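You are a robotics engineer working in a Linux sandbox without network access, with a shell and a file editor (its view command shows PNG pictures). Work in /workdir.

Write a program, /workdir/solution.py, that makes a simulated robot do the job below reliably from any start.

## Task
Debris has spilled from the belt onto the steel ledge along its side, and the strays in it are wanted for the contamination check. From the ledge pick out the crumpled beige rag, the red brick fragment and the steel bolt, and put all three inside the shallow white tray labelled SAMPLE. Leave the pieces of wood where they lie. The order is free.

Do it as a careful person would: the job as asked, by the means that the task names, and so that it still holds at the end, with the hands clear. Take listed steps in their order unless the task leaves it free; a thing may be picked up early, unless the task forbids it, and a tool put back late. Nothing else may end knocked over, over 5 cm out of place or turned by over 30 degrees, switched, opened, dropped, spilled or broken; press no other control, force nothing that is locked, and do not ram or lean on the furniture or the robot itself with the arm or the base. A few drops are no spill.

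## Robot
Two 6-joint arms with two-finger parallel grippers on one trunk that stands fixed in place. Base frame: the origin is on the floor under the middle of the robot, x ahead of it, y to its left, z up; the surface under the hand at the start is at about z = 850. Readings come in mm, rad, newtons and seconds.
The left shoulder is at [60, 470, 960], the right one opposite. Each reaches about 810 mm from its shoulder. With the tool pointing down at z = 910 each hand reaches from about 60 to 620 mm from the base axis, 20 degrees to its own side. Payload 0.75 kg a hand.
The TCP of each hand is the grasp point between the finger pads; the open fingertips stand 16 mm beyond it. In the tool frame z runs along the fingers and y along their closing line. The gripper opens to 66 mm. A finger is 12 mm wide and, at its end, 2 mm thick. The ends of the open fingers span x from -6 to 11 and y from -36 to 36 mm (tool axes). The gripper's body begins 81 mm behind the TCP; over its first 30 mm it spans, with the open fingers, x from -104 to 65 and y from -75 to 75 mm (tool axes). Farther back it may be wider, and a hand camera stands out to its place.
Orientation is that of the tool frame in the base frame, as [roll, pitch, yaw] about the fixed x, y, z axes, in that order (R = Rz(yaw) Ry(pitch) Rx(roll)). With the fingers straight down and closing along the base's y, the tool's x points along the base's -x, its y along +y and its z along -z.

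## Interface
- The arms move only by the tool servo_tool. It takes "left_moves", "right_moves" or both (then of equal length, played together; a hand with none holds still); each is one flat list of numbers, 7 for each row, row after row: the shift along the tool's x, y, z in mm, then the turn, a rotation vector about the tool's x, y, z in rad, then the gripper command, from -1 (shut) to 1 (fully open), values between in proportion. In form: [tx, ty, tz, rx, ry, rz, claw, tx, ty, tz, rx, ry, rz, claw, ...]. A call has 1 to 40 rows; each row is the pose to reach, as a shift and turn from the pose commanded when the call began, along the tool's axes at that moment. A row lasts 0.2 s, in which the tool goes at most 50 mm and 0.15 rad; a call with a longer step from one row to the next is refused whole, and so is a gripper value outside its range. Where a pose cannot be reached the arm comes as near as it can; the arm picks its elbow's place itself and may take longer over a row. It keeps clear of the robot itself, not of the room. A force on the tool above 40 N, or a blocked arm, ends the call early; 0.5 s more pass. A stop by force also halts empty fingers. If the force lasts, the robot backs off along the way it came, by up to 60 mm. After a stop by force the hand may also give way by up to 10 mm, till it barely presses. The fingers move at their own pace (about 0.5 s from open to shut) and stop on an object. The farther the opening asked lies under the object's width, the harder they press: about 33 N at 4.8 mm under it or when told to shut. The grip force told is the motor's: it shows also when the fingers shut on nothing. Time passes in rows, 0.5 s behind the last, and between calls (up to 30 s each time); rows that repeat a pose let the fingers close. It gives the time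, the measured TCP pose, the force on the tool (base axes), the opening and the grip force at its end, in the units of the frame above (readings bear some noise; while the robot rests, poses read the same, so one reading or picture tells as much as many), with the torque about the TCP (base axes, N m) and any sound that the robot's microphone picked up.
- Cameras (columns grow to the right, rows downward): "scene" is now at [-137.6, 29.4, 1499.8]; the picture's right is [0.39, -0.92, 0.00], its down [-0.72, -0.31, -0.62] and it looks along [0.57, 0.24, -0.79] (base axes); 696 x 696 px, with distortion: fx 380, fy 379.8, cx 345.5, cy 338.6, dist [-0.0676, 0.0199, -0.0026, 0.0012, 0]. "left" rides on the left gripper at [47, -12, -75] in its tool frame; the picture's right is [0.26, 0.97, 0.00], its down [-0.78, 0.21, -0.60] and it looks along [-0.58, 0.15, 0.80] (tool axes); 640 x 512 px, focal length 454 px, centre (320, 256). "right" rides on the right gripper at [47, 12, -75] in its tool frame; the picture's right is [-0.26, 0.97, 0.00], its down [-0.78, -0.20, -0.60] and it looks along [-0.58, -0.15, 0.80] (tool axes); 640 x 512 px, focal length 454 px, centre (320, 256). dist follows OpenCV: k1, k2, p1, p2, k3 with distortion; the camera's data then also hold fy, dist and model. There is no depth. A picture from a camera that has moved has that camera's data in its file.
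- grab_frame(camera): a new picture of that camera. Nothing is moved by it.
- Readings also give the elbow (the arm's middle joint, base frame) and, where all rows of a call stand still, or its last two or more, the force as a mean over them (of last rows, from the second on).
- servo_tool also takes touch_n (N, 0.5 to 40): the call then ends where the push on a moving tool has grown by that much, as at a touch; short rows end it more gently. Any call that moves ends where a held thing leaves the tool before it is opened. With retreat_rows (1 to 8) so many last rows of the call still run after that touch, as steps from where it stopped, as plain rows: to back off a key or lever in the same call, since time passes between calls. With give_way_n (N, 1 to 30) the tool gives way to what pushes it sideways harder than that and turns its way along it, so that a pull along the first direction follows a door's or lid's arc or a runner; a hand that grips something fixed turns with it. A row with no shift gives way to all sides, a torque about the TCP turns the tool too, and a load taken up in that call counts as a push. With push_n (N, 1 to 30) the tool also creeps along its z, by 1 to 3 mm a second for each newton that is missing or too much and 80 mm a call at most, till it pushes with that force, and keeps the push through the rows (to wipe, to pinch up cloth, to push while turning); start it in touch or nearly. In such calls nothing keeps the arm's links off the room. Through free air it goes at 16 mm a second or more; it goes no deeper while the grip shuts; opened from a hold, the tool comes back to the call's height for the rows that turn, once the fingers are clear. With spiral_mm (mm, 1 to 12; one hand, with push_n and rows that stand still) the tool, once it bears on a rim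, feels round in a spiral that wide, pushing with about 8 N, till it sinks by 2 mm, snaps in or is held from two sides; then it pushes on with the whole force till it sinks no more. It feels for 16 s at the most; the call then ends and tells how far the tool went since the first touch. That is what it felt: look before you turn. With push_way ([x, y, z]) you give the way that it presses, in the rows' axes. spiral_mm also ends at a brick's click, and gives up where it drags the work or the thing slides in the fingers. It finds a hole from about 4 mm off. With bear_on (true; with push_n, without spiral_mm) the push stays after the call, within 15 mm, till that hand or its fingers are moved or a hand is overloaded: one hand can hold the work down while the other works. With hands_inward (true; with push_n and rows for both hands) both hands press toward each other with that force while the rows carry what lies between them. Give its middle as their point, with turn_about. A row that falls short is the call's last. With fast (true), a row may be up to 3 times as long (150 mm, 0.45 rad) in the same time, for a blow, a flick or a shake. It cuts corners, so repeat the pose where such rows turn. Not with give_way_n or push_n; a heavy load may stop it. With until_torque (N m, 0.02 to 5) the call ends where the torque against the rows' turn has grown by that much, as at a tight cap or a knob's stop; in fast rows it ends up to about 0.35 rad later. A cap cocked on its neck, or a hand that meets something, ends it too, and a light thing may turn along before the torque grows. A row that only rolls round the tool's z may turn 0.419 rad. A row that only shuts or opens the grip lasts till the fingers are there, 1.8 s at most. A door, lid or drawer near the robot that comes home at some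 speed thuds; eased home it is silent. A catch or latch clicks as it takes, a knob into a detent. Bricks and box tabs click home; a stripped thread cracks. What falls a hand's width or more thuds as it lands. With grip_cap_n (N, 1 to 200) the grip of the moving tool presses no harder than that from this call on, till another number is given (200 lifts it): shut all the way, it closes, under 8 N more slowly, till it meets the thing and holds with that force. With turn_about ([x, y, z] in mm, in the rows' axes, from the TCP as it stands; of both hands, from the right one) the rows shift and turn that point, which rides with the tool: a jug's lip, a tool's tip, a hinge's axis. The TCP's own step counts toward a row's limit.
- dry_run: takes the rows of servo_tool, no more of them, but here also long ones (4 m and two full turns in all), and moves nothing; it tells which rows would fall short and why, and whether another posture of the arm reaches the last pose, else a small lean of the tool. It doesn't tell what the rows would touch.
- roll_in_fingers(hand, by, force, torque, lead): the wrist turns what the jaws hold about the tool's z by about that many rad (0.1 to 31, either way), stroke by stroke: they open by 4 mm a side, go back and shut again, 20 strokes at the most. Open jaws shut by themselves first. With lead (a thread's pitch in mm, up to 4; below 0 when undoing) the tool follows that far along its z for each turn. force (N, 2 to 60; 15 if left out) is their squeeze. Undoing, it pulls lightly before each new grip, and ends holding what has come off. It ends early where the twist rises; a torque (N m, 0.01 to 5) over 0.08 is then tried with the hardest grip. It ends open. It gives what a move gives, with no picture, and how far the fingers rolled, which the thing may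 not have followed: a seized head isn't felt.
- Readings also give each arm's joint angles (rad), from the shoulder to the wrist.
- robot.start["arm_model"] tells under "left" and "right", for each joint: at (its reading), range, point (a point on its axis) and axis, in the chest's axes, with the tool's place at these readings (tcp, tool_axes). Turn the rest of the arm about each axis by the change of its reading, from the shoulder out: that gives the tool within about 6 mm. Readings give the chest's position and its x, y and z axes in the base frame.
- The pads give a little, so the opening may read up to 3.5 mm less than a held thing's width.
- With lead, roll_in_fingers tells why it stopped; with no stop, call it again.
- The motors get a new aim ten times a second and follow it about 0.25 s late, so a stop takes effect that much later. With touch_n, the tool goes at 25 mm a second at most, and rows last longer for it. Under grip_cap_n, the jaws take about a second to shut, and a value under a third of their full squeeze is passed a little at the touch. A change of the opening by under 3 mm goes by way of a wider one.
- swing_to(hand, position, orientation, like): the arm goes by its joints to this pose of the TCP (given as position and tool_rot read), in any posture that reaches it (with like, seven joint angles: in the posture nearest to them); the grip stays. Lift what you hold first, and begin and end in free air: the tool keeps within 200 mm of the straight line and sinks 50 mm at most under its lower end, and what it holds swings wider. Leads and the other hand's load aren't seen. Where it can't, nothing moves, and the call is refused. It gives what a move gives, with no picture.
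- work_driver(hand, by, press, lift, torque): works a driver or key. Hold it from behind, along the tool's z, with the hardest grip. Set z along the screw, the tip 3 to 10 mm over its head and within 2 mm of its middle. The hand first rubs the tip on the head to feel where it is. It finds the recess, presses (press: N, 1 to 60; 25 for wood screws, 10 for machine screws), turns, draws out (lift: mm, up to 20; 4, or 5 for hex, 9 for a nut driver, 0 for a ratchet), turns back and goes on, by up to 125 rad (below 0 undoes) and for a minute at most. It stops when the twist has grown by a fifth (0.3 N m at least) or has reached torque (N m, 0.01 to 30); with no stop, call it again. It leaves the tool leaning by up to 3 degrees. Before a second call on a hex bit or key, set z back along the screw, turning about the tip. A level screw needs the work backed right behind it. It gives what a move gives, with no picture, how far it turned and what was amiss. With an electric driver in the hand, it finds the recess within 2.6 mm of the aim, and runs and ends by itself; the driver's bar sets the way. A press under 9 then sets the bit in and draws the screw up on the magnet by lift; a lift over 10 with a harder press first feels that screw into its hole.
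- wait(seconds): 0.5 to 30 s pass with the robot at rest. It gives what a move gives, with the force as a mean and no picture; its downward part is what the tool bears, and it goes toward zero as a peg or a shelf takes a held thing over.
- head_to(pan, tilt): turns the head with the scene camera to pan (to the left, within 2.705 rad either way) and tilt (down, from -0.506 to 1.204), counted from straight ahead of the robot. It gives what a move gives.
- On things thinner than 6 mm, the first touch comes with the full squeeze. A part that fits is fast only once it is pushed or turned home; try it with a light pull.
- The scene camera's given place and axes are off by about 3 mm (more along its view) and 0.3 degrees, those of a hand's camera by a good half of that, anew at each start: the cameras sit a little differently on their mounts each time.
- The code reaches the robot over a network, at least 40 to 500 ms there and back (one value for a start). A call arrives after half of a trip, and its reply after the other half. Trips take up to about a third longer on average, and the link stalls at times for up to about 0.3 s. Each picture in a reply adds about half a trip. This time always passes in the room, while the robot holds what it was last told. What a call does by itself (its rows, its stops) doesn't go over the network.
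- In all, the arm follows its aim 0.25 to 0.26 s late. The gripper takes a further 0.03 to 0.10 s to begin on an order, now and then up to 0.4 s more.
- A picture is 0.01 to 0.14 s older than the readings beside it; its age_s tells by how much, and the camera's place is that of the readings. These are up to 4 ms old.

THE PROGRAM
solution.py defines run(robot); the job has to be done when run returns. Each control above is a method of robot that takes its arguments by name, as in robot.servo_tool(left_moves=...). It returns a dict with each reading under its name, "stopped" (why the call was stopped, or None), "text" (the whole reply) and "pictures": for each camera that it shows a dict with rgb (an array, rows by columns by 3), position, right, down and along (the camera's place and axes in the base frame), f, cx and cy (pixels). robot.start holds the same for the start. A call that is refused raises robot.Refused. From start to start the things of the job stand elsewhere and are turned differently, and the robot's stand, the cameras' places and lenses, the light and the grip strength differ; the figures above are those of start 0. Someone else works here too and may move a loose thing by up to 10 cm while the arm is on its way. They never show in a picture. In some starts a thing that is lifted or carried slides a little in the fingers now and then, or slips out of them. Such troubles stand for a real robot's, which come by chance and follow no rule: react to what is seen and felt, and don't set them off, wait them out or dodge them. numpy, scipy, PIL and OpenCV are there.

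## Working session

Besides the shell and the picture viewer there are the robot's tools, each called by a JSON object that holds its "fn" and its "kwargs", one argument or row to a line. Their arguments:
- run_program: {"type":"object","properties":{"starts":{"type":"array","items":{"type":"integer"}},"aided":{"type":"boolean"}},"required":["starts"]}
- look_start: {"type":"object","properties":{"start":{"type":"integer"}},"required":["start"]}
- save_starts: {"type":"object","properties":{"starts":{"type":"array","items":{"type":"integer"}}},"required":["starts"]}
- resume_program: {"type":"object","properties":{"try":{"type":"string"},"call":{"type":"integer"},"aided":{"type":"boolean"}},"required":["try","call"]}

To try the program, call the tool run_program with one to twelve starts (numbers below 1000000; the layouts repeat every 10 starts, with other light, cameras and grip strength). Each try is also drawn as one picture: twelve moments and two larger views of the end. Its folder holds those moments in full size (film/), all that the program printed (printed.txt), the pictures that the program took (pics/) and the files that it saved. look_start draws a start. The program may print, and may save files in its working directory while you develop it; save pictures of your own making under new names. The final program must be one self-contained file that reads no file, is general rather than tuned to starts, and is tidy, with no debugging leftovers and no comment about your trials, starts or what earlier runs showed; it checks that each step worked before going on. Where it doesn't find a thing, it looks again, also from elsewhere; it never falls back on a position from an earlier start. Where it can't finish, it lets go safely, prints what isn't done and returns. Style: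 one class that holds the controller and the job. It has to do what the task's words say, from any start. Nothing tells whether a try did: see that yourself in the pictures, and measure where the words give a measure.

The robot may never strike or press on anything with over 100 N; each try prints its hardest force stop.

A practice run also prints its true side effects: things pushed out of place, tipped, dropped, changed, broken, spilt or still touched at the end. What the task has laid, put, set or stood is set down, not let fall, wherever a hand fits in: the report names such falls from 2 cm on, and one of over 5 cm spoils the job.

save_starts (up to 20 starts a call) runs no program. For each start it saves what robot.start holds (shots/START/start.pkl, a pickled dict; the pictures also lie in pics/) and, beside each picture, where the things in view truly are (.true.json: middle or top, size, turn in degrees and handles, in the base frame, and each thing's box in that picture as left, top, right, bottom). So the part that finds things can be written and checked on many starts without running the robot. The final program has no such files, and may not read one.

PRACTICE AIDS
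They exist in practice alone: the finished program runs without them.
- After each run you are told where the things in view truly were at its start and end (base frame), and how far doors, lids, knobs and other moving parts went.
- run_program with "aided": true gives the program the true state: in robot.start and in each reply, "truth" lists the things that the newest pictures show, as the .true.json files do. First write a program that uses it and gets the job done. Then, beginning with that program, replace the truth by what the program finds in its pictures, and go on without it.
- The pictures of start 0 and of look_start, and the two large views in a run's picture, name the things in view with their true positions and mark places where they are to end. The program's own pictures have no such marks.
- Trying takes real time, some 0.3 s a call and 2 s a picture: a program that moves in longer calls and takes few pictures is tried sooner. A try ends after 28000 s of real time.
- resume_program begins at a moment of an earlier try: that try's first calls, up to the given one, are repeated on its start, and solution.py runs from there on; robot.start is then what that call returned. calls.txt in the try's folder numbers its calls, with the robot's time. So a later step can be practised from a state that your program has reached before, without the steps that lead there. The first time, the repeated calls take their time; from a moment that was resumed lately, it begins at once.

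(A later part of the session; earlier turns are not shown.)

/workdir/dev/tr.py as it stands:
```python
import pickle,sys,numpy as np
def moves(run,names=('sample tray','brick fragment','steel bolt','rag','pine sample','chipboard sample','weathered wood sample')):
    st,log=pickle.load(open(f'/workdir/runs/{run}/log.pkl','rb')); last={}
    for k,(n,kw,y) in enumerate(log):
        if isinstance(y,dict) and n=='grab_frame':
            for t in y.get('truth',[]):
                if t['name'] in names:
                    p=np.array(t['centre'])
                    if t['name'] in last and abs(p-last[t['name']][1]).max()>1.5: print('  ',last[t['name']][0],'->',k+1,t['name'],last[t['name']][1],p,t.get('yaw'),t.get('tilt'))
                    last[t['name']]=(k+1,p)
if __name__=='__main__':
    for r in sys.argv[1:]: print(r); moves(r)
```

```bash
cd /workdir/dev; cat p2_cam.py p3_see.py
```

```text
    # ---------------------------------------------------------------- cameras

    def shoot(self, camera):
        picture = self.robot.grab_frame(camera=camera)["pictures"][camera]
        return self.make_view(camera, picture)

    def make_view(self, camera, picture):
        """A picture with its camera's data and the mask of what the camera's own fingers leave free."""
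        axes = np.column_stack([picture[key] for key in ("right", "down", "along")])
        view = Record(camera=camera, rgb=picture["rgb"], free=np.ones(picture["rgb"].shape[:2], np.uint8),
                      given=(np.array(picture["position"]), Rotation.from_matrix(axes).as_matrix()),
                      focal=np.array([picture["f"], picture.get("fy", picture["f"])]),
                      centre=np.array([picture["cx"], picture["cy"]]),
                      dist=np.array(picture.get("dist", np.zeros(5)), float))
        if camera in SIDES:
            view.joints = self.joints(camera)
            view.position, view.axes = view.given
            tcp, frame = self.read_pose(camera)
            for finger in np.split(hand_points(self.opening(camera))[:-len(BODY)], 2):
                pixels, ahead = self.project(view, tcp + finger @ frame.T)
                cv2.fillConvexPoly(view.free, cv2.convexHull(pixels[ahead].astype(np.int32)), 0)
            dark = cv2.cvtColor(view.rgb, cv2.COLOR_RGB2GRAY) < 75
            finger = morph(view.free == 0, cv2.MORPH_DILATE, 31) & morph(dark, cv2.MORPH_OPEN, 9)
            finger |= morph(view.free == 0, cv2.MORPH_ERODE, 31)
            view.free = (~morph(finger, cv2.MORPH_DILATE, 13)).astype(np.uint8)
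        self.locate(view)
        return view

    def locate(self, view):
        """Gives a view its camera's true place and axes."""
        position, axes = view.given
        if view.camera in SIDES:
            both = view.joints + [np.zeros(6), self.arms[view.camera].offsets]
            (read, true), (read_axes, true_axes) = self.forward(view.camera, both)
            change = true_axes @ read_axes.T
            position, axes = true + change @ (position - read), change @ axes
        mount = self.mounts[view.camera]
        view.position = position + axes @ mount[:3]
        view.axes = axes @ Rotation.from_rotvec(mount[3:]).as_matrix()

    @staticmethod
    def project(view, points):
        """The pixels of points, and whether they lie ahead of the camera."""
        seen = (points - view.position) @ view.axes
        x, y = (seen[..., k] / np.maximum(seen[..., 2], 1e-3) for k in (0, 1))
        k1, k2, p1, p2, k3 = view.dist
        r2 = np.minimum(x * x + y * y, 4)
        gain = 1 + r2 * (k1 + r2 * (k2 + r2 * k3))
        bent = [x * gain + 2 * p1 * x * y + p2 * (r2 + 2 * x * x), y * gain + p1 * (r2 + 2 * y * y) + 2 * p2 * x * y]
        return np.stack(bent, -1) * view.focal + view.centre, seen[..., 2] > 5

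    def from_above(self, view, z):
        """The picture drawn on the map as if all lay at the height z, and the cells that it shows."""
        cells = np.stack(np.indices(MAP_SHAPE), -1) + MAP_ORIGIN
        pixels, ahead = self.project(view, at_height(cells, z))
        pixels = pixels.clip(-10, 2000).astype(np.float32)
        rgb = cv2.remap(view.rgb, pixels, None, cv2.INTER_CUBIC, borderMode=cv2.BORDER_REPLICATE)
        return rgb, (cv2.remap(view.free, pixels, None, cv2.INTER_NEAREST) > 0) & ahead

    @staticmethod
    def cast(view, xy, z):
        """Where places at the height z appear on the ledge, as seen from the camera."""
        foot, eye = view.position[:2], view.position[2]
        return foot + (xy - foot) * (eye - LEDGE_Z) / max(eye - z, 10)

    def raised(self, view, layer, z):
        """A layer drawn for the ledge's height, redrawn for the height z."""
        origin, step = self.cast(view, MAP_ORIGIN + [[0, 0], [1, 1]], z) - MAP_ORIGIN
        scale = step[0] - origin[0]
        warp = np.array([[scale, 0, origin[1]], [0, scale, origin[0]]])
        return cv2.warpAffine(layer.astype(np.float32), warp, MAP_SHAPE[::-1], flags=cv2.WARP_INVERSE_MAP + 1)

    def footprint(self, view, mask, height):
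        """The ground plan of upright things of a height, from their outline in a view."""
        return mask & (self.raised(view, mask, LEDGE_Z + height) > 0.5)

    def look_ahead(self, y=None):
        """A picture from the head, turned to a place along the ledge."""
        if y is not None:
            self.state = self.robot.head_to(pan=float(np.arctan2(y, 560)), tilt=0.86)
        return self.shoot("scene")

    # ---------------------------------------------------------------- calibration

    def calibrate(self, scene):
        """Measures the joints' offsets and the cameras' seats from pictures of the debris on the belt."""
        views = [scene]
        for hand, side in SIDES.items():
            for ahead, inward, above, yaw in ((330, 40, 130, 0.45), (260, 220, 130, -0.3), (370, 250, 40, 0.0),
                                              (310, 390, 40, 0.3), (240, 410, 100, -0.35), (340, 120, 40, -0.5)):
                position = self.arms[hand].point[1] + [ahead, -side * inward, above]
                self.move(hand, position, tool_axes(-side * yaw))
                views.append(self.shoot(hand))
            self.park(hand)
        self.adjust(views, *self.match(views))
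        return views

    @staticmethod
    def features(view):
        """Key points of a view as directions in its camera's frame, with their descriptors."""
        zoom = 2 if view.camera == "scene" else 1
        grey, free = (cv2.resize(image, None, fx=zoom, fy=zoom, interpolation=cv2.INTER_CUBIC)
                      for image in (cv2.cvtColor(view.rgb, cv2.COLOR_RGB2GRAY), view.free))
        points, descriptors = cv2.SIFT_create(2000 * zoom ** 2).detectAndCompute(grey, morph(free, cv2.MORPH_ERODE, 9)
                                                                                 .astype(np.uint8))
        if len(points) < 10:
            return np.zeros((0, 3)), None
        pixels = (np.array([point.pt for point in points]) + 0.25) / zoom
        flat = cv2.undistortPoints((pixels - view.centre) / view.focal, np.eye(3), view.dist)[:, 0]
        return unit(at_height(flat, 1.0)), descriptors

    def match(self, views):
        """Features seen in two views: for each the two views' numbers and the two directions."""
        found = [self.features(view) for view in views]
        numbers, directions = [], []
        for pair in combinations(range(len(views)), 2):
            (rays_a, codes_a), (rays_b, codes_b) = (found[k] for k in pair)
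            if codes_a is None or codes_b is None:
                continue
            good = sorted((best.distance / other.distance, best.trainIdx, best.queryIdx)
                          for best, other in cv2.BFMatcher().knnMatch(codes_b, codes_a, k=2)
                          if best.distance < 0.72 * other.distance)
            rays = np.array([[rays_a[a], rays_b[b]] for _, a, b in good]).reshape(-1, 2, 3)
            spots = []
            for end, k in enumerate(pair):
                way = rays[:, end] @ views[k].axes.T
                spots.append(views[k].position + way * (LEDGE_Z - views[k].position[2]) / np.minimum(way[:, 2:], -0.01))
            near = (length(spots[0] - spots[1]) < 160) & (spots[0][:, 0] < 1000)
            if near.sum() >= 8:
                directions += list(rays[near][:70])
                numbers += [pair] * len(rays[near][:70])
        return np.array(numbers, int).reshape(-1, 2), np.array(directions).reshape(-1, 2, 3)

    def adjust(self, views, numbers, directions):
        """Finds the offsets and seats with which the two rays of each feature meet."""
        spread = np.concatenate([np.radians([1.5, 0.3, 0.4, 3.5, 3.0, 4.0] * 2), [3, 3, 4], np.radians([0.3] * 3),
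                                 *[[1.7, 1.7, 2.0], np.radians([0.17] * 3)] * 2])
        noise = np.array([0.0012 if view.camera == "scene" else 0.0008 for view in views])[numbers]

        def misses(guess, tolerance):
            parts = (guess * spread).reshape(5, 6)
            for hand, offsets in zip(SIDES, parts):
                self.arms[hand].offsets = offsets
            self.mounts = dict(zip(self.mounts, parts[2:]))
            for view in views:
                self.locate(view)
            eyes = np.array([view.position for view in views])[numbers]
            rays = apply(np.array([view.axes for view in views])[numbers], directions)
            normal = np.cross(rays[:, 0], rays[:, 1])
            ranges = (eyes[..., 2] - LEDGE_Z) / np.maximum(-rays[..., 2], 0.2)
            gap = ((eyes[:, 1] - eyes[:, 0]) * unit(normal)).sum(-1) / length(ranges * noise)
            depth = (np.cross(eyes[:, 1] - eyes[:, 0], rays[:, 1]) * normal).sum(-1) / length(normal) ** 2
            height = eyes[:, 0, 2] + depth * rays[:, 0, 2] - LEDGE_Z - 1
            height *= length(normal) / (length(ranges * noise) + length(normal))
            softened = [np.sign(miss) * tolerance * np.sqrt(np.log1p((miss / tolerance) ** 2)) for miss in (gap, height)]
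            return np.concatenate([0.25 * softened[0], 0.05 * softened[1], guess])

        guess = np.zeros(len(spread))
        for tolerance in (30, 6, 1):
            guess = least_squares(misses, guess, args=(tolerance,), max_nfev=15).x
        return misses(guess, 1)

    # ---------------------------------------------------------------- finding things

    def find_ledge(self, views):
        """The ledge is the bright band before the darkest straight step; its colour is each camera's grey."""
        rgb, shown = self.from_above(views[0], LEDGE_Z)
        grey, columns = np.log(rgb.mean(-1) + 8), np.flatnonzero(shown[100:450].all(0))
        shifts = np.rint(np.outer(np.linspace(-0.04, 0.04, 21), np.arange(MAP_SHAPE[1]) - MAP_SHAPE[1] / 2)).astype(int)
        rows = np.arange(MAP_SHAPE[0])[:, None]
        bands = (grey[(rows[:490] + shift[columns]).clip(0), columns] for shift in shifts)
        steps = np.array([(band[256:] - band[250:-6]).clip(-0.4, 0).mean(-1) for band in bands])
        best, far = np.add(np.unravel_index(steps.argmin(), steps.shape), [0, 253])
        profile = np.median(grey[(rows[:far] + shifts[best, columns]).clip(0), columns], axis=1)
        near = np.flatnonzero(profile[:-150] < np.median(profile[-150:]) - 0.2).max(initial=0)
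        self.ledge = (rows - shifts[best] > near + 3) & (rows - shifts[best] < far - 2)
        colours = {}
        for view in views:
            rgb, shown = self.from_above(view, LEDGE_Z)
            colours.setdefault(view.camera, []).append(rgb[shown & self.ledge & ~self.tray_mask(view)])
        for camera, cells in colours.items():
            logs = np.log(np.vstack(cells)[::7] + 8.0)
            self.ledge_colour[camera] = np.median(logs - logs[:, 1:2], axis=0) + np.median(logs[:, 1])

    @staticmethod
    def tray_outline(inset, tray=(0.0, 0.0, 0.0)):
        """Evenly spaced places that lie by inset within the rim's outer edge."""
        straight, radius = TRAY_HALF - TRAY_CORNER, TRAY_CORNER - inset
        arc = np.linspace(0, np.pi / 2, 6)[1:-1]
        quarter = np.vstack([[[straight[0] + radius, y] for y in np.arange(3, straight[1], 6)],
                             straight + radius * np.column_stack([np.cos(arc), np.sin(arc)]),
                             [[x, straight[1] + radius] for x in np.arange(3, straight[0], 6)]])
        outline = np.vstack([quarter * signs for signs in product((-1, 1), repeat=2)])
        return outline @ flat_turn(tray[2]).T + tray[:2]

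    def outside_tray(self, xy):
        """How far places lie outside the rim's outer edge; below zero inside it."""
        beyond = abs((xy - self.tray[:2]) @ flat_turn(self.tray[2])) - (TRAY_HALF - TRAY_CORNER)
        return length(np.maximum(beyond, 0)) + np.minimum(beyond.max(-1), 0) - TRAY_CORNER

    def tray_mask(self, view):
        """The cells of a view that the tray covers."""
        outline = self.tray_outline(-4, self.tray)
        return hull_mask(np.vstack([outline, self.cast(view, outline, RIM_Z)]))

    def find_tray(self, view):
        """Fits the rim, a white ring that is brighter than what lies beside it; tells whether it was there."""
        rgb, shown = self.from_above(view, RIM_Z)
        white = np.log(cv2.GaussianBlur(rgb.min(-1).astype(np.float32), (0, 0), 1.2) + 8)
        white[~shown] = np.nan
        rings = np.array([self.tray_outline(inset) for inset in (-5, 4, 13)])

        def fit(trays):
            xy = apply(flat_turn(trays[..., 2])[..., None, None, :, :], rings) + trays[..., None, None, :2]
            outer, rim, inner = np.moveaxis(sample(white, xy), -2, 0)
            gain = (rim - outer).clip(-0.1, 0.3) + (rim - inner).clip(-0.1, 0.3)
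            return np.nan_to_num(np.where(rim - np.maximum(outer, inner) > -0.05, gain, 0)).mean(-1)

        coarse = cv2.resize(np.nan_to_num(white, nan=4.0), None, fx=0.25, fy=0.25, interpolation=cv2.INTER_AREA)
        ridge = cv2.morphologyEx(coarse, cv2.MORPH_TOPHAT, disk(5)).clip(0, 0.25)
        seeds = []
        for yaw in np.radians(np.arange(0, 180, 2)):
            kernel = np.zeros((105, 105), np.float32)
            kernel[tuple(np.rint(self.tray_outline(4, (0, 0, yaw)) / 4 + 52).astype(int).T)] = 1
            votes = cv2.filter2D(ridge, -1, kernel / kernel.sum(), borderType=cv2.BORDER_CONSTANT)[:100]
            seeds.append([*(np.array(np.unravel_index(votes.argmax(), votes.shape)) * 4 + 1.5 + MAP_ORIGIN), yaw])
        tray = np.array(seeds)[fit(np.array(seeds)).argmax()]
        for step in (2.0, 1.0, 0.5):
            trays = tray + np.array(list(product(range(-2, 3), repeat=3))) * [step, step, step / 200]
            tray = trays[fit(trays).argmax()]
        self.fit_ = fit(tray)
        if fit(tray) < 0.16:
            return False
        if self.tray is None or fit(tray) > fit(self.tray) + 0.025:
            self.tray = tray
        return True

    def read_view(self, view):
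        """Adds to a view its map layers: where it shows ledge or tray floor, and its colours against the ledge's."""
        rgb, shown = self.from_above(view, LEDGE_Z)
        logs = np.log(cv2.GaussianBlur(rgb.astype(np.float32), (0, 0), 0.8) + 8) - self.ledge_colour[view.camera]
        red, green, blue = np.moveaxis(logs.astype(np.float32), -1, 0)
        shown &= ~morph(morph(logs.max(-1) < -0.85, cv2.MORPH_OPEN, 17), cv2.MORPH_DILATE, 9)
        opening = self.cast(view, self.tray_outline(12, self.tray), RIM_Z)
        view.in_tray = shown & hull_mask(opening)
        view.on_ledge = shown & self.ledge & ~self.tray_mask(view)
        view.usable = view.on_ledge | view.in_tray
        view.shown = shown
        view.red = red - green + 0.5 * (blue - green) > 0.3
        view.brown = red - blue
        view.beige = cv2.GaussianBlur(1.33 * green - 0.18 * red - blue, (0, 0), 2)
        cloth = ((view.beige > 0.053) | (view.brown > 0.11)) & shown & (self.ledge | self.tray_mask(view)) & ~view.red
        view.tinted = morph(morph(cloth, cv2.MORPH_OPEN, 13), cv2.MORPH_CLOSE, 13)
        view.dark = cv2.morphologyEx(np.where(view.usable, green, -3), cv2.MORPH_BLACKHAT, disk(23)) * view.usable
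        coloured = morph(view.on_ledge & (view.brown > 0.17) & ~morph(view.red, cv2.MORPH_DILATE, 7), cv2.MORPH_OPEN, 7)
        fresh = morph(view.on_ledge, cv2.MORPH_ERODE, 9)
        self.clutter[fresh] = self.footprint(view, coloured, 10)[fresh]
        return view

    def make_thing(self, name, mask, **more):
        cells = places(mask)
        centre = cells.mean(0)
        return Record(name=name, mask=mask, cells=cells, centre=centre, in_tray=self.outside_tray(centre) < 0, **more)

    def find_brick(self, view):
        """The brick is the red patch of its size on the ledge or in the tray."""
        red = morph(morph(view.red & view.shown, cv2.MORPH_CLOSE, 7), cv2.MORPH_OPEN, 5)
        found = [blob for blob in blobs(red) if (blob & view.usable).sum() > 0.4 * blob.sum() and blob.sum() < 6000]
        if not found:
            return None
        blob = max(found, key=np.sum)
        plan = self.footprint(view, blob, HEIGHTS["brick"] - 2)
        whole = not (morph(blob, cv2.MORPH_DILATE, 5) & ~view.shown).any()
        return self.make_thing("brick", plan if plan.sum() > 200 else blob, whole=whole)

    def find_bolt(self, view, near):
        """The bolt is the dark, colourless bar of its length with nothing alongside it."""
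        z = LEDGE_Z + HEIGHTS["bolt"] / 2
        tinted = (view.tinted | view.red) & view.usable
        dark = self.raised(view, np.where(tinted, -0.3, view.dark.clip(0, 0.6)), z)
        dark = cv2.GaussianBlur(dark, (0, 0), 1.2)
        foreign = self.raised(view, np.where(tinted, 0.6, view.dark.clip(0, 0.6)), z)
        centres = places(dark[::2, ::2] > 0.18) * 2 - MAP_ORIGIN
        if near is not None:
            centres = centres[length(centres - near) < 45]
        if not len(centres):
            return None
        core = np.array([[[x, 0] for x in np.linspace(first, first + 9, 4)] for first in (-23, -11, 2, 14)])
        flanks = np.array([[[x, y] for x in np.linspace(-20, 20, 9)] for y in (-13, 13)])
        ends = np.array([[[x * sign, 0] for x in (35, 38, 41)] for sign in (-1, 1)])
        best = (-1, None, None)
        for yaw in np.radians(np.arange(0, 180, 4)):
            on, beside, beyond = (sample(layer, centres[:, None, None] + shape @ flat_turn(yaw).T).mean(-1)
                                  for layer, shape in ((dark, core), (foreign, flanks), (dark, ends)))
            score = (on.min(-1) + on.mean(-1)) / 2 - beside.mean(-1) - 0.7 * beyond.clip(0).max(-1)
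            best = max(best, (score.max(), tuple(centres[score.argmax()]), yaw))
        score, centre, yaw = best
        self.bolt_ = score
        if score < 0.2:
            return None
        box = np.array(list(product((-1, 1), repeat=2)))
        for _ in range(3):
            cells = places(hull_mask(centre + box * [34, 8] @ flat_turn(yaw).T) & (dark > 0.15))
            axis = np.linalg.eigh(np.cov(cells.T))[1][:, 1]
            along = (cells - cells.mean(0)) @ axis
            centre, yaw = cells.mean(0) + axis * np.percentile(along, [2, 98]).mean(), np.arctan2(axis[1], axis[0])
        return self.make_thing("bolt", hull_mask(centre + box * BOLT_HALF @ flat_turn(yaw).T), yaw=yaw, whole=True)

    def find_rag(self, view):
        """The rag is the large patch that is a little yellower than the ledge."""
        found = [blob for blob in blobs(view.tinted) if blob.sum() > 4000 and 0.062 < np.median(view.beige[blob]) < 0.2]
        if not found:
            return None
        blob = max(found, key=np.sum)
        rag = self.make_thing("rag", self.raised(view, blob, LEDGE_Z + HEIGHTS["rag"]) > 0.5)
        rag.in_tray &= (blob & ~morph(view.in_tray, cv2.MORPH_DILATE, 9)).sum() < 60
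        return rag

    def find(self, name, view, near=None):
        """Looks for a thing in a view and notes it; the bolt is only looked for around the place near, if given."""
        if name == "bolt":
            thing = self.find_bolt(view, near)
        else:
            thing = self.find_brick(view) if name == "brick" else self.find_rag(view)
        if thing is not None:
            self.things[name] = thing
        return thing
```

```bash
cd /workdir/dev; cat p4_plan.py p5_job.py z_dev.py
```

```text
    # ---------------------------------------------------------------- planning

    def room_around(self, thing):
        """A map of the distance to the wood and to the other strays, below zero on them."""
        taken = self.clutter & ~morph(thing.mask, cv2.MORPH_DILATE, 5)
        for other in self.things.values():
            if other.name != thing.name:
                taken |= other.mask
        return distance_to(taken) - distance_to(~taken)

    def rate_poses(self, hand, spots, axes, points, in_tray, room, margin=0.0):
        """For finger tips over the spots: the TCPs that stand the points on the ground, and the cost of going there."""
        points = points @ np.swapaxes(axes, -1, -2)
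        depth = -points[..., 2].min(-1)
        positions = at_height(spots - TIP * axes[:, :2, 2], (FLOOR_Z if in_tray else LEDGE_Z) + depth)
        points += positions[:, None]
        outside = self.outside_tray(points[..., :2])
        wall = np.maximum(-outside - TRAY_WALL if in_tray else outside, points[..., 2] - RIM_Z)
        others = np.maximum(sample(room, points[..., :2]), points[..., 2] - LEDGE_Z - HEIGHTS["brick"])
        roll = self.joints_for(hand, positions, axes)[:, 5]
        cost = risk(wall.min(-1) - margin) + risk(others.min(-1) - margin) + 50 * (1 + axes[:, 2, 2])
        cost += 0.4 * abs(roll - self.joints(hand)[5]) + 0.1 * roll ** 2
        above = at_height(positions[:, :2], CARRY_Z + self.lowest(hand, axes))
        return positions, np.where(self.reaches(hand, positions, axes) & self.reaches(hand, above, axes), cost, np.inf)

    @staticmethod
    def holds(thing):
        """Ways to take a rigid thing between the pads: the tool's yaw, the middle, the width and a cost."""
        sides = ConvexHull(thing.cells - thing.centre).equations
        yaws, slides = np.radians(np.arange(0, 360, 4)), np.arange(-32, 33)
        normals = sides[:, :2] @ flat_turn(yaws)
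        edges = (0.5 - sides[:, 2:] - normals[..., :1] * slides) / np.maximum(normals[..., 1:], 0.01)
        front = maximum_filter1d(np.where(normals[..., 1:] > 0.01, edges, 99).min(1), 9)
        slant = abs(np.gradient(uniform_filter1d(front, 7), axis=1))
        back, back_slant = (np.roll(values, len(yaws) // 2, 0)[:, ::-1] for values in (front, slant))
        cost = 30 * (slant ** 2 + back_slant ** 2) + (slides / 10) ** 2
        usable = (slides % 4 == 0) & (abs(slides) <= 20) & (abs(front + back - 33) < 28) & (cost < 14)
        way, slide = np.nonzero(usable)
        middles = thing.centre + apply(flat_turn(yaws[way]), np.column_stack([slides[slide], (front - back)[usable] / 2]))
        return yaws[way], middles, (front + back)[usable], cost[usable]

    @staticmethod
    def pinches(thing):
        """Ways to pinch up cloth, given as the holds are: near its middle and with both tips well on it."""
        depth = distance_to(~thing.mask)
        middles = thing.cells[(thing.cells % 12 == 0).all(1)]
        yaws, middles = np.radians(np.arange(0, 360, 30)).repeat(len(middles)), np.tile(middles, (12, 1))
        across = flat_turn(yaws)[..., 1] * FULL_OPENING / 2
        rim = np.minimum(sample(depth, middles + across), sample(depth, middles - across))
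        cost = (length(middles - thing.centre) / 25) ** 2 + ((25 - rim).clip(0) / 10) ** 2
        return yaws, middles, np.full(len(yaws), 5.0), cost

    def plan_grasp(self, hand, thing):
        """The best pose and opening for taking a thing from above, or None."""
        cloth, in_tray = thing.name == "rag", self.outside_tray(thing.centre) < 0
        yaws, middles, widths, costs = self.pinches(thing) if cloth else self.holds(thing)
        room, best = self.room_around(thing), Record(cost=COST_LIMIT, opening=None)
        for opening in (FULL_OPENING,) if cloth else (FULL_OPENING, 61, 56, 50, 34, 27, 21):
            spare = (opening - widths) / 2
            fitting = [k for k in np.argsort(costs + 2 * risk(spare)) if spare[k] > 2 and (cloth or spare[k] < 16)]
            if not fitting:
                continue
            k, lean, aside = (grid.ravel() for grid in np.meshgrid(fitting[:400 if cloth else 70], range(len(LEANS)),
                                                                   [0] if cloth else [-0.45, 0, 0.45]))
            axes, aside = tool_axes(yaws[k], LEANS[lean]), aside * spare[k]
            spots = middles[k] + aside[:, None] * axes[:, :2, 1]
            positions, cost = self.rate_poses(hand, spots, axes, hand_points(opening), in_tray, room)
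            raised_tip = (opening + widths[k]) / 2 * abs(axes[:, 2, 1]) / HEIGHTS[thing.name]
            cost += costs[k] + risk(spare[k] - aside) + risk(spare[k] + aside)
            cost += 6 * raised_tip ** 2 + 40 * (raised_tip - 0.4).clip(0)
            i = cost.argmin()
            if cost[i] < best.cost:
                best = Record(cost=cost[i], position=positions[i], axes=axes[i], opening=opening, width=widths[k[i]],
                              thing=thing, spot=spots[i], middle=middles[k[i]])
        return None if best.opening is None else best

    def plan_slide(self, hand, thing):
        """A pose with the shut finger tips on a thing, and the way that slides it into more room; or None."""
        room, depth = self.room_around(thing), distance_to(~self.ledge)
        ways = np.vstack([[[0.0, 0.0]], 25 * COMPASS, 40 * COMPASS])
        cells = thing.cells[::5] + ways[:, None] * np.array([0.3, 0.6, 1])[:, None, None, None]
        gaps = np.minimum(self.outside_tray(cells) - 50, np.minimum(sample(room, cells), sample(depth, cells)) * 2 - 40)
        gaps = gaps.min(-1).clip(max=0)
        gain = np.where(gaps.min(0) >= gaps[0, 0], gaps[-1] - gaps[0, 0], 0) - length(ways) / 5
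        way = ways[gain.argmax()]
        inner = distance_to(~thing.mask)
        spots = places(inner > 0.45 * inner.max())
        spots = spots[::len(spots) // 25 + 1]
        k, yaw, lean = (grid.ravel() for grid in np.meshgrid(range(len(spots)), np.radians(np.arange(0, 360, 30)),
                                                             range(len(LEANS))))
        axes = tool_axes(yaw, LEANS[lean])
        points = np.vstack([hand_points(0), [0, 0, TIP + HEIGHTS[thing.name]]])
        positions, cost = self.rate_poses(hand, spots[k], axes, points, False, room, margin=3.0)
        cost += (length(spots[k] - thing.centre) / 10) ** 2
        cost[~self.reaches(hand, positions + at_height(way, 0.0), axes)] = np.inf
        i = cost.argmin()
        if gain.max() < 3 or cost[i] > COST_LIMIT:
            return None
        return Record(cost=cost[i], position=positions[i], axes=axes[i], way=way)

    @staticmethod
    def load_of(grasp):
        """The thing as it will sit in the fingers: its corners and its middle in the tool frame."""
        thing = grasp.thing
        if thing.name == "rag":
            return Record(thing=thing, width=FULL_OPENING, points=np.array([[0, 0, TIP + 3]]), hang=RAG_HANG)
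        ground, height = FLOOR_Z if thing.in_tray else LEDGE_Z, HEIGHTS[thing.name]
        corners = thing.cells[ConvexHull(thing.cells).vertices] + grasp.spot - grasp.middle
        points = np.vstack([at_height(corners, ground), at_height(corners, ground + height)])
        middle = at_height(thing.centre + grasp.spot - grasp.middle, ground + height / 2)
        return Record(thing=thing, width=grasp.width, points=(points - grasp.position) @ grasp.axes,
                      middle=(middle - grasp.position) @ grasp.axes, hang=0.0)

    def plan_release(self, hand, load, in_tray):
        """The best pose for setting a load down in the tray, or on the ledge toward the other arm; or None."""
        cloth = load.thing.name == "rag"
        room, shoulder = self.room_around(load.thing), self.arms[hand].point[1, :2]
        grid = np.zeros(MAP_SHAPE, bool)
        grid[::15, ::15] = True
        spots = places(grid)
        outside = self.outside_tray(spots)
        if in_tray:
            free = outside < -35
            wish = length(spots - self.tray[:2]) / 12 if cloth else (spots[:, 1] - self.tray[1] + 150) / 50
        else:
            free = (outside > 70) & (sample(distance_to(~self.ledge), spots) > 42) & (length(spots - shoulder) < 560)
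            wish = length(spots - shoulder * [1, -1]) / 8
        wish += (((100 if cloth else 70) - sample(room, spots)).clip(0) / 20) ** 2
        k, yaw, lean = (grid.ravel() for grid in np.meshgrid(np.flatnonzero(free), np.radians(np.arange(0, 360, 20)),
                                                             [0, 0.1, 0.2, 0.3, 0.4]))
        axes = tool_axes(yaw, lean[:, None] * unit(spots[k] - shoulder))
        points = np.vstack([hand_points(release_opening(load.width)), load.points])
        positions, cost = self.rate_poses(hand, spots[k], axes, points, in_tray, room, margin=5.0)
        if not cloth:
            height = positions[:, 2] + axes[:, 2] @ load.middle - HEIGHTS[load.thing.name] / 2
            cost += ((height - (FLOOR_Z if in_tray else LEDGE_Z)) / 6) ** 2
        if not in_tray:
            cost += 3 * abs((axes[:, :2, 1] * unit(spots[k] - shoulder * [1, -1])).sum(-1))
        if not len(k) or cost.min() > COST_LIMIT:
            return None
        i = (cost + wish[k]).argmin()
        return Record(cost=cost[i], position=positions[i], axes=axes[i], spot=spots[k[i]])

    # ---------------------------------------------------------------- picking and placing

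    def approach(self, hand, grasp):
        """Goes over the thing and looks at it anew, till the grasp rests on a fresh picture of all of it."""
        name = grasp.thing.name
        for _ in range(5):
            above = at_height(grasp.position[:2], CARRY_Z + self.lowest(hand, grasp.axes))
            lookouts = above + np.outer([0] if name == "rag" else [30, 15, 0], at_height(grasp.axes[:2, 0], 0.0))
            self.travel(hand, lookouts[self.reaches(hand, lookouts, grasp.axes).argmax()], grasp.axes)
            thing = self.find(name, self.read_view(self.shoot("scene" if name == "rag" else hand)), grasp.thing.centre)
            if thing is None:
                raise RuntimeError("it is no longer where it was seen")
            last, grasp = grasp, self.plan_grasp(hand, thing)
            if grasp is None:
                raise RuntimeError("there is no room for the fingers")
            if length(thing.centre - last.thing.centre) < 15 and grasp.axes[:, 0] @ last.axes[:, 0] > 0.85:
                break
        return grasp

    def take(self, hand, grasp):
        """Grasps the thing and lifts it."""
        self.grip(hand, FULL_OPENING)
        grasp = self.approach(hand, grasp)
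        name = grasp.thing.name
        self.grip(hand, grasp.opening)
        self.come_down(hand, grasp.position + UP * (55 if name == "rag" else HEIGHTS[name] + 10), grasp.axes)
        if not self.still_there(hand, grasp.thing):
            raise RuntimeError("it has been moved")
        if self.lower(hand, grasp.position, grasp.axes, 2.0 if name == "rag" else -2.0) > (22 if name == "rag" else 10):
            raise RuntimeError("the fingers landed on something")
        self.grip(hand, 0)
        if name != "rag" and abs(self.opening(hand) - grasp.width) > 4 + 0.2 * grasp.width:
            raise RuntimeError("the fingers shut on something else")
        self.arms[hand].load = self.load_of(grasp)
        self.check_load(hand)
        del self.things[name]
        self.rise(hand)
        self.check_load(hand)

    def still_there(self, hand, thing):
        """A last look from just above: do the cells that the thing covered still show it?"""
        view = self.read_view(self.shoot("scene" if thing.name == "rag" else hand))
        layer = {"brick": view.red, "bolt": view.dark > 0.12, "rag": view.tinted}[thing.name]
        z = LEDGE_Z + HEIGHTS[thing.name] / 2
        cells = thing.mask & (self.raised(view, view.usable, z) > 0.5)
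        return cells.sum() < 100 or self.raised(view, morph(layer, cv2.MORPH_DILATE, 7), z)[cells].mean() > 0.7

    def check_load(self, hand):
        if self.opening(hand) < 1:
            self.arms[hand].load = None
            raise RuntimeError("the fingers are empty")

    def set_down(self, hand, in_tray):
        """Carries the load over its place, lowers it till it rests, lets go and checks that it lies there."""
        arm = self.arms[hand]
        name, planned_for = arm.load.thing.name, None
        for _ in range(4):
            if planned_for is not None and length(self.tray_outline(0, self.tray) - planned_for).max() < 9:
                break
            release, planned_for = self.plan_release(hand, arm.load, in_tray), self.tray_outline(0, self.tray)
            if release is None:
                raise RuntimeError("there is no place within reach")
            self.travel(hand, release.position, release.axes)
            self.check_load(hand)
            self.find_tray(self.look_ahead())
        self.come_down(hand, release.position + UP * 22, release.axes)
        self.check_load(hand)
        if self.lower(hand, release.position, release.axes) > (30 if name == "rag" else 16):
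            raise RuntimeError("it cannot be lowered")
        self.let_go(hand)
        if name != "rag":
            self.confirm(hand, name, release)

    def let_go(self, hand):
        arm = self.arms[hand]
        self.grip(hand, release_opening(arm.load.width))
        arm.load = None
        self.rise(hand)

    def confirm(self, hand, name, release):
        """Looks at the thing that was set down."""
        self.grip(hand, FULL_OPENING)
        if self.find(name, self.read_view(self.shoot(hand)), release.spot) is None:
            raise RuntimeError("it is not seen where it was set down")

    def make_room(self, thing):
        """Slides a thing that is hemmed in into the open, with the finger tips on its top; tells whether it tried."""
        options = [(slide.cost, hand, slide) for hand in SIDES if (slide := self.plan_slide(hand, thing))]
        if not options:
            return False
        _, hand, slide = min(options)
        arm = self.arms[hand]
        self.travel(hand, slide.position, slide.axes)
        self.grip(hand, 0)
        self.come_down(hand, slide.position + UP * 15, slide.axes)
        if abs(self.lower(hand, slide.position, slide.axes, 3.0)) > 7:
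            raise RuntimeError("the finger tips did not land on it")
        position, axes = self.forward(hand, arm.command)
        end = self.inverse(hand, position + at_height(slide.way, 0.0), axes)
        self.play(hand, self.line(hand, arm.command, end, 4.0), push_n=10, push_way=(-UP @ axes).tolist())
        arm.command = self.joints(hand)
        return True

    def deliver(self, thing, may_slide):
        """Takes a thing to the tray; if no arm reaches both, one sets it down within the other's reach."""
        options, relay_cost = [], 2 * COST_LIMIT if thing.name in self.relayed else RELAY_COST
        for hand in SIDES:
            grasp = self.plan_grasp(hand, thing)
            if grasp is not None:
                release = self.plan_release(hand, self.load_of(grasp), True)
                direct = release is not None and release.cost < relay_cost
                options.append((grasp.cost + (release.cost if direct else relay_cost), hand, grasp, direct))
        tight = all(grasp.cost > TIGHT_COST for _, _, grasp, _ in options)
        if tight and may_slide and thing.name != "rag" and self.make_room(thing):
            return
        if not options:
            raise RuntimeError("no hand can get at it")
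        _, hand, grasp, direct = min(options)
        self.take(hand, grasp)
        self.set_down(hand, direct)
        if not direct:
            self.relayed.add(thing.name)

    def recover(self):
        """Sets down what a hand still holds, opens the fingers and takes both hands out of the way."""
        for hand, arm in self.arms.items():
            for in_tray in (True, False):
                if arm.load is not None and self.opening(hand) >= 1:
                    with suppress(RuntimeError, self.robot.Refused):
                        self.set_down(hand, in_tray)
            if arm.load is not None and self.opening(hand) >= 1:
                with suppress(RuntimeError, self.robot.Refused):
                    position, axes = self.pose(hand)
                    self.lower(hand, at_height(position[:2], LEDGE_Z + TIP), axes)
            arm.load = None
            for _ in range(3):
                with suppress(RuntimeError, self.robot.Refused):
                    if arm.claw == -1:
                        self.grip(hand, release_opening(self.opening(hand)))
                    self.park(hand)
                    break

    # ---------------------------------------------------------------- the job

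    def get_ready(self):
        """Clears the head's view, calibrates, and finds the tray and the ledge."""
        for hand in SIDES:
            self.park(hand)
        views = self.calibrate(self.look_ahead(OUTLOOKS[0]))
        for y in OUTLOOKS:
            views[0] = self.look_ahead(y)
            if self.find_tray(views[0]):
                self.find_ledge(views)
                return
        raise RuntimeError("the tray is not in sight")

    def survey(self):
        """Looks over the ledge from the head; a thing that was seen in the tray and is now covered stays known."""
        view = self.look_ahead(OUTLOOKS[0])
        self.find_tray(view)
        self.read_view(view)
        for name in HEIGHTS:
            known = self.things.pop(name, None)
            if known is not None and name != "rag" and self.outside_tray(known.centre) < -TRAY_WALL:
                self.things[name] = known
            self.find(name, view, known.centre if name in self.things else None)

    def search(self, name):
        """Looks for a thing with the head turned to both sides, then with the hands' cameras along the ledge."""
        for y in OUTLOOKS[1:]:
            if self.find(name, self.read_view(self.look_ahead(y))):
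                return
        for hand, side in SIDES.items():
            for spot in ((330, 20), (300, 250), (430, 180), (400, 330), (330, 520)):
                position = np.array([spot[0], side * spot[1], 1010.0])
                yaws = np.radians([180, 135, -135, 90, -90, 0])
                reached = self.reaches(hand, np.tile(position, (len(yaws), 1)), tool_axes(yaws))
                if reached.any():
                    self.travel(hand, position, tool_axes(yaws[reached.argmax()]))
                    if self.find(name, self.read_view(self.shoot(hand))):
                        self.park(hand)
                        return
            self.park(hand)
        raise RuntimeError("it is nowhere to be seen")

    def left_to_do(self):
        return [name for name in HEIGHTS if name not in self.things or not self.things[name].in_tray]

    def work(self):
        for _ in range(3):
            try:
                self.get_ready()
                break
            except (RuntimeError, self.robot.Refused) as trouble:
                print(f"Getting ready: {trouble}")
                self.recover()
        tries = dict.fromkeys(HEIGHTS, 0)
        while self.ledge is not None:
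            self.survey()
            waiting = [name for name in self.left_to_do() if tries[name] < TRIES]
            if not waiting:
                break
            name = min(waiting, key=lambda each: tries[each] // 4)
            tries[name] += 1
            try:
                if name not in self.things:
                    self.search(name)
                if not self.things[name].in_tray:
                    self.deliver(self.things[name], may_slide=tries[name] % 3 != 0)
            except (RuntimeError, self.robot.Refused) as trouble:
                print(f"The {name}: {trouble}")
            self.recover()
        missing = self.left_to_do()
        print("Not in the tray: " + ", ".join(missing) if missing else "The brick, the bolt and the rag are in the tray.")


def run(robot):
    StrayPicker(robot).work()


# ======== development harness ========
import pickle as _pk, time as _tm, traceback as _tb
class _Proxy:
    def __init__(s, r):
        s._r=r; s.start=r.start; s.Refused=r.Refused; s.log=[]
    def __getattr__(s, n):
        f=getattr(s._r,n)
        def g(**kw):
            try: x=f(**kw)
            except s.Refused as e:
                s.log.append((n,kw,str(e))); raise
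            y=dict(x)
            if x.get('pictures'):
                y['pictures']={c:{**p,'rgb':cv2.imencode('.png',p['rgb'])[1]} for c,p in x['pictures'].items()}
            s.log.append((n,kw,y)); return x
        return g
_OUT=[]
def _say(*a):
    _OUT.append(' '.join(str(v) for v in a))
def _wrap(name, fmt):
    f=getattr(StrayPicker,name)
    def g(s,*a,**k):
        r=f(s,*a,**k)
        t=fmt(s,r,*a,**k)
        if t: _say(f'[{len(s.robot.log)} {s.state["time"]:.0f}s]',name,t)
        return r
    setattr(StrayPicker,name,g)
def _plan(s,g,hand,*a):
    if g is None: return hand+' None'
    j=s.joints_for(hand,g.position,g.axes)
    return f"{hand} c{g.cost:.1f} p{g.position.round()} lean {np.degrees(np.arccos(min(1,-g.axes[2,2]))):.0f} ytilt {np.degrees(np.arcsin(g.axes[2,1])):.0f} roll {j[5]:.1f}"+(f" op {g.opening} w {g.width:.0f} off {(g.spot-g.middle).round(1)}" if hasattr(g,'opening') else '')
def _install():
    _wrap('move',lambda s,r,h,p,a,**k:f"{h} {np.round(p)} miss {(s.pose(h)[0]-p).round(1)} {np.degrees(Rotation.from_matrix(s.pose(h)[1]@a.T).magnitude()):.1f}deg F {np.round(s.state[h+'_contact_force'])}"+('' if k.get('learn',True) else ' low'))
    _wrap('lower',lambda s,r,h,*a,**k:f"{h} left {r:.1f} at {s.pose(h)[0].round(1)}")
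    _wrap('grip',lambda s,r,h,o:f"{h} {o:.0f} -> {s.opening(h)} at {s.pose(h)[0].round(1)}")
    _wrap('plan_slide',lambda s,g,h,t:_plan(s,g,h)+(f' way {g.way.round()}' if g else '')); _wrap('make_room',lambda s,r,t:str(r)); _wrap('plan_grasp',_plan); _wrap('plan_release',_plan)
    _wrap('find',lambda s,r,n,v,near=None:f"{n} {v.camera} "+('None' if r is None else f"{r.centre.round(1)} n{len(r.cells)} in {r.in_tray}")+(f" score {getattr(s,'bolt_',0):.2f}" if n=='bolt' else ''))
    _wrap('find_tray',lambda s,r,v:f"{r} {None if s.tray is None else s.tray.round(2).tolist()} fit {getattr(s,'fit_',0):.2f}")
    _wrap('find_ledge',lambda s,r,v:" ".join(str(np.flatnonzero(s.ledge[:,k])[[0,-1]]+120) for k in (450,850,1250)))
    _wrap('still_there',lambda s,r,*a:f"{r}")
    _wrap('adjust',lambda s,r,v,n,d:f"n {len(n)} scene {(n[:,0]==0).sum()} gap {np.median(abs(r[:len(n)])):.2f} R {np.degrees(s.arms['right'].offsets).round(1)} L {np.degrees(s.arms['left'].offsets).round(1)} mounts "+' '.join(str(m[:3].round(1)) for m in s.mounts.values()))
_print=print
def print(*a):
    _say('>>',*a); _print(*a)
def run(robot):
    np.set_printoptions(suppress=True,linewidth=200)
    _install(); p=_Proxy(robot)
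    try: StrayPicker(p).work()
    except Exception: _say(_tb.format_exc()); _print(_tb.format_exc())
    finally:
        open('trace.txt','w').write('\n'.join(_OUT)+'\n'); _pk.dump((robot.start,p.log),open('log.pkl','wb'))
```

```bash
cd /workdir/dev; for r in 011_start10 011_start11 011_start12 011_start15 011_start17 011_start18 011_start19; do echo == $r; grep '>>' ../runs/$r/trace.txt; python3 tr.py $r 2>&1 | head -30; done
```

```text
== 011_start10
>> The brick, the bolt and the rag are in the tray.
011_start10
   58 -> 71 brick fragment [257. -50. 859.] [405. 126. 963.] 9.0 9
   71 -> 90 brick fragment [405. 126. 963.] [405. 126. 863.] 9.0 0
   108 -> 120 steel bolt [432. -69. 856.] [266. -40. 961.] -78.0 29
   120 -> 138 steel bolt [266. -40. 961.] [264. -40. 856.] -78.0 30
   155 -> 166 steel bolt [264. -40. 856.] [312. 107. 968.] -78.0 26
   166 -> 184 steel bolt [312. 107. 968.] [309. 110. 860.] -77.0 30
   199 -> 217 rag [353. 498. 861.] [ 329.  221. 1098.] None None
   217 -> 239 rag [ 329.  221. 1098.] [326. 230. 865.] None None
== 011_start11
>> The brick, the bolt and the rag are in the tray.
011_start11
   59 -> 75 brick fragment [262. -90. 859.] [303.  54. 968.] -70.0 12
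   75 -> 95 brick fragment [303.  54. 968.] [302.  54. 863.] -72.0 0
   75 -> 95 sample tray [324. 149. 887.] [321. 148. 887.] 91.0 0
   114 -> 128 steel bolt [456. -76. 856.] [255. 103. 967.] -180.0 17
   128 -> 149 brick fragment [302.  54. 863.] [302.  51. 863.] -72.0 0
   128 -> 149 sample tray [321. 148. 887.] [321. 145. 887.] 91.0 0
   128 -> 149 steel bolt [255. 103. 967.] [256. 102. 860.] -177.0 30
   166 -> 184 rag [353. 448. 861.] [ 325.  196. 1095.] None None
   184 -> 207 rag [ 325.  196. 1095.] [331. 202. 864.] None None
== 011_start12
>> The brick, the bolt and the rag are in the tray.
011_start12
   58 -> 72 brick fragment [252. -94. 859.] [355.  60. 967.] 105.0 20
   72 -> 90 brick fragment [355.  60. 967.] [357.  61. 863.] 102.0 0
   109 -> 122 steel bolt [401. -72. 856.] [265. -98. 961.] 101.0 26
   122 -> 141 steel bolt [265. -98. 961.] [ 266. -100.  856.] 101.0 30
   159 -> 171 steel bolt [ 266. -100.  856.] [408. 144. 962.] 141.0 35
   171 -> 191 steel bolt [408. 144. 962.] [407. 144. 860.] 141.0 30
   206 -> 225 rag [353. 448. 861.] [ 299.  164. 1088.] None None
   225 -> 248 rag [ 299.  164. 1088.] [294. 173. 867.] None None
== 011_start15
>> The brick, the bolt and the rag are in the tray.
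011_start15
   58 -> 73 brick fragment [245. -95. 859.] [302.  72. 962.] -147.0 3
   73 -> 91 brick fragment [302.  72. 962.] [301.  73. 863.] -147.0 0
   109 -> 123 steel bolt [ 362. -174.  856.] [375.  54. 965.] 103.0 23
   123 -> 141 steel bolt [375.  54. 965.] [384.  55. 859.] 98.0 90
   158 -> 176 rag [353. 448. 861.] [ 303.  188. 1096.] None None
   176 -> 199 rag [ 303.  188. 1096.] [289. 188. 865.] None None
== 011_start17
>> The brick, the bolt and the rag are in the tray.
011_start17
   57 -> 72 brick fragment [241. -37. 859.] [309. 125. 964.] 103.0 1
   72 -> 90 brick fragment [309. 125. 964.] [309. 126. 863.] 103.0 0
   108 -> 121 steel bolt [353. -79. 856.] [392. 123. 966.] 178.0 35
   121 -> 142 brick fragment [309. 126. 863.] [308. 129. 863.] 103.0 0
   121 -> 142 sample tray [312. 217. 887.] [311. 221. 887.] -84.0 0
   121 -> 142 steel bolt [392. 123. 966.] [390. 127. 860.] -180.0 30
   157 -> 176 rag [353. 498. 861.] [ 303.  250. 1101.] None None
   176 -> 198 rag [ 303.  250. 1101.] [293. 253. 865.] None None
== 011_start18
>> The brick, the bolt and the rag are in the tray.
011_start18
   58 -> 72 brick fragment [260. -90. 859.] [374.  77. 966.] -94.0 8
   72 -> 92 brick fragment [374.  77. 966.] [373.  77. 863.] -96.0 0
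   110 -> 122 steel bolt [ 345. -140.  856.] [269. -74. 958.] 101.0 29
   122 -> 139 steel bolt [269. -74. 958.] [269. -76. 856.] 101.0 30
   158 -> 170 steel bolt [269. -76. 856.] [298.  73. 966.] 2.0 29
   170 -> 191 steel bolt [298.  73. 966.] [295.  77. 860.] 1.0 30
   206 -> 223 rag [353. 448. 861.] [ 349.  189. 1105.] None None
   223 -> 246 rag [ 349.  189. 1105.] [354. 196. 865.] None None
== 011_start19
>> The brick, the bolt and the rag are in the tray.
011_start19
   59 -> 72 brick fragment [321. -74. 859.] [329. 148. 970.] 23.0 7
   72 -> 91 brick fragment [329. 148. 970.] [327. 150. 863.] 24.0 0
   108 -> 120 steel bolt [ 402. -157.  856.] [284. -14. 957.] 121.0 28
   120 -> 137 steel bolt [284. -14. 957.] [283. -14. 856.] 121.0 30
   155 -> 167 steel bolt [283. -14. 856.] [435. 132. 960.] 101.0 32
   167 -> 186 steel bolt [435. 132. 960.] [432. 135. 860.] 101.0 30
   201 -> 219 rag [353. 448. 861.] [ 400.  227. 1095.] None None
   219 -> 242 rag [ 400.  227. 1095.] [389. 236. 866.] None None
```

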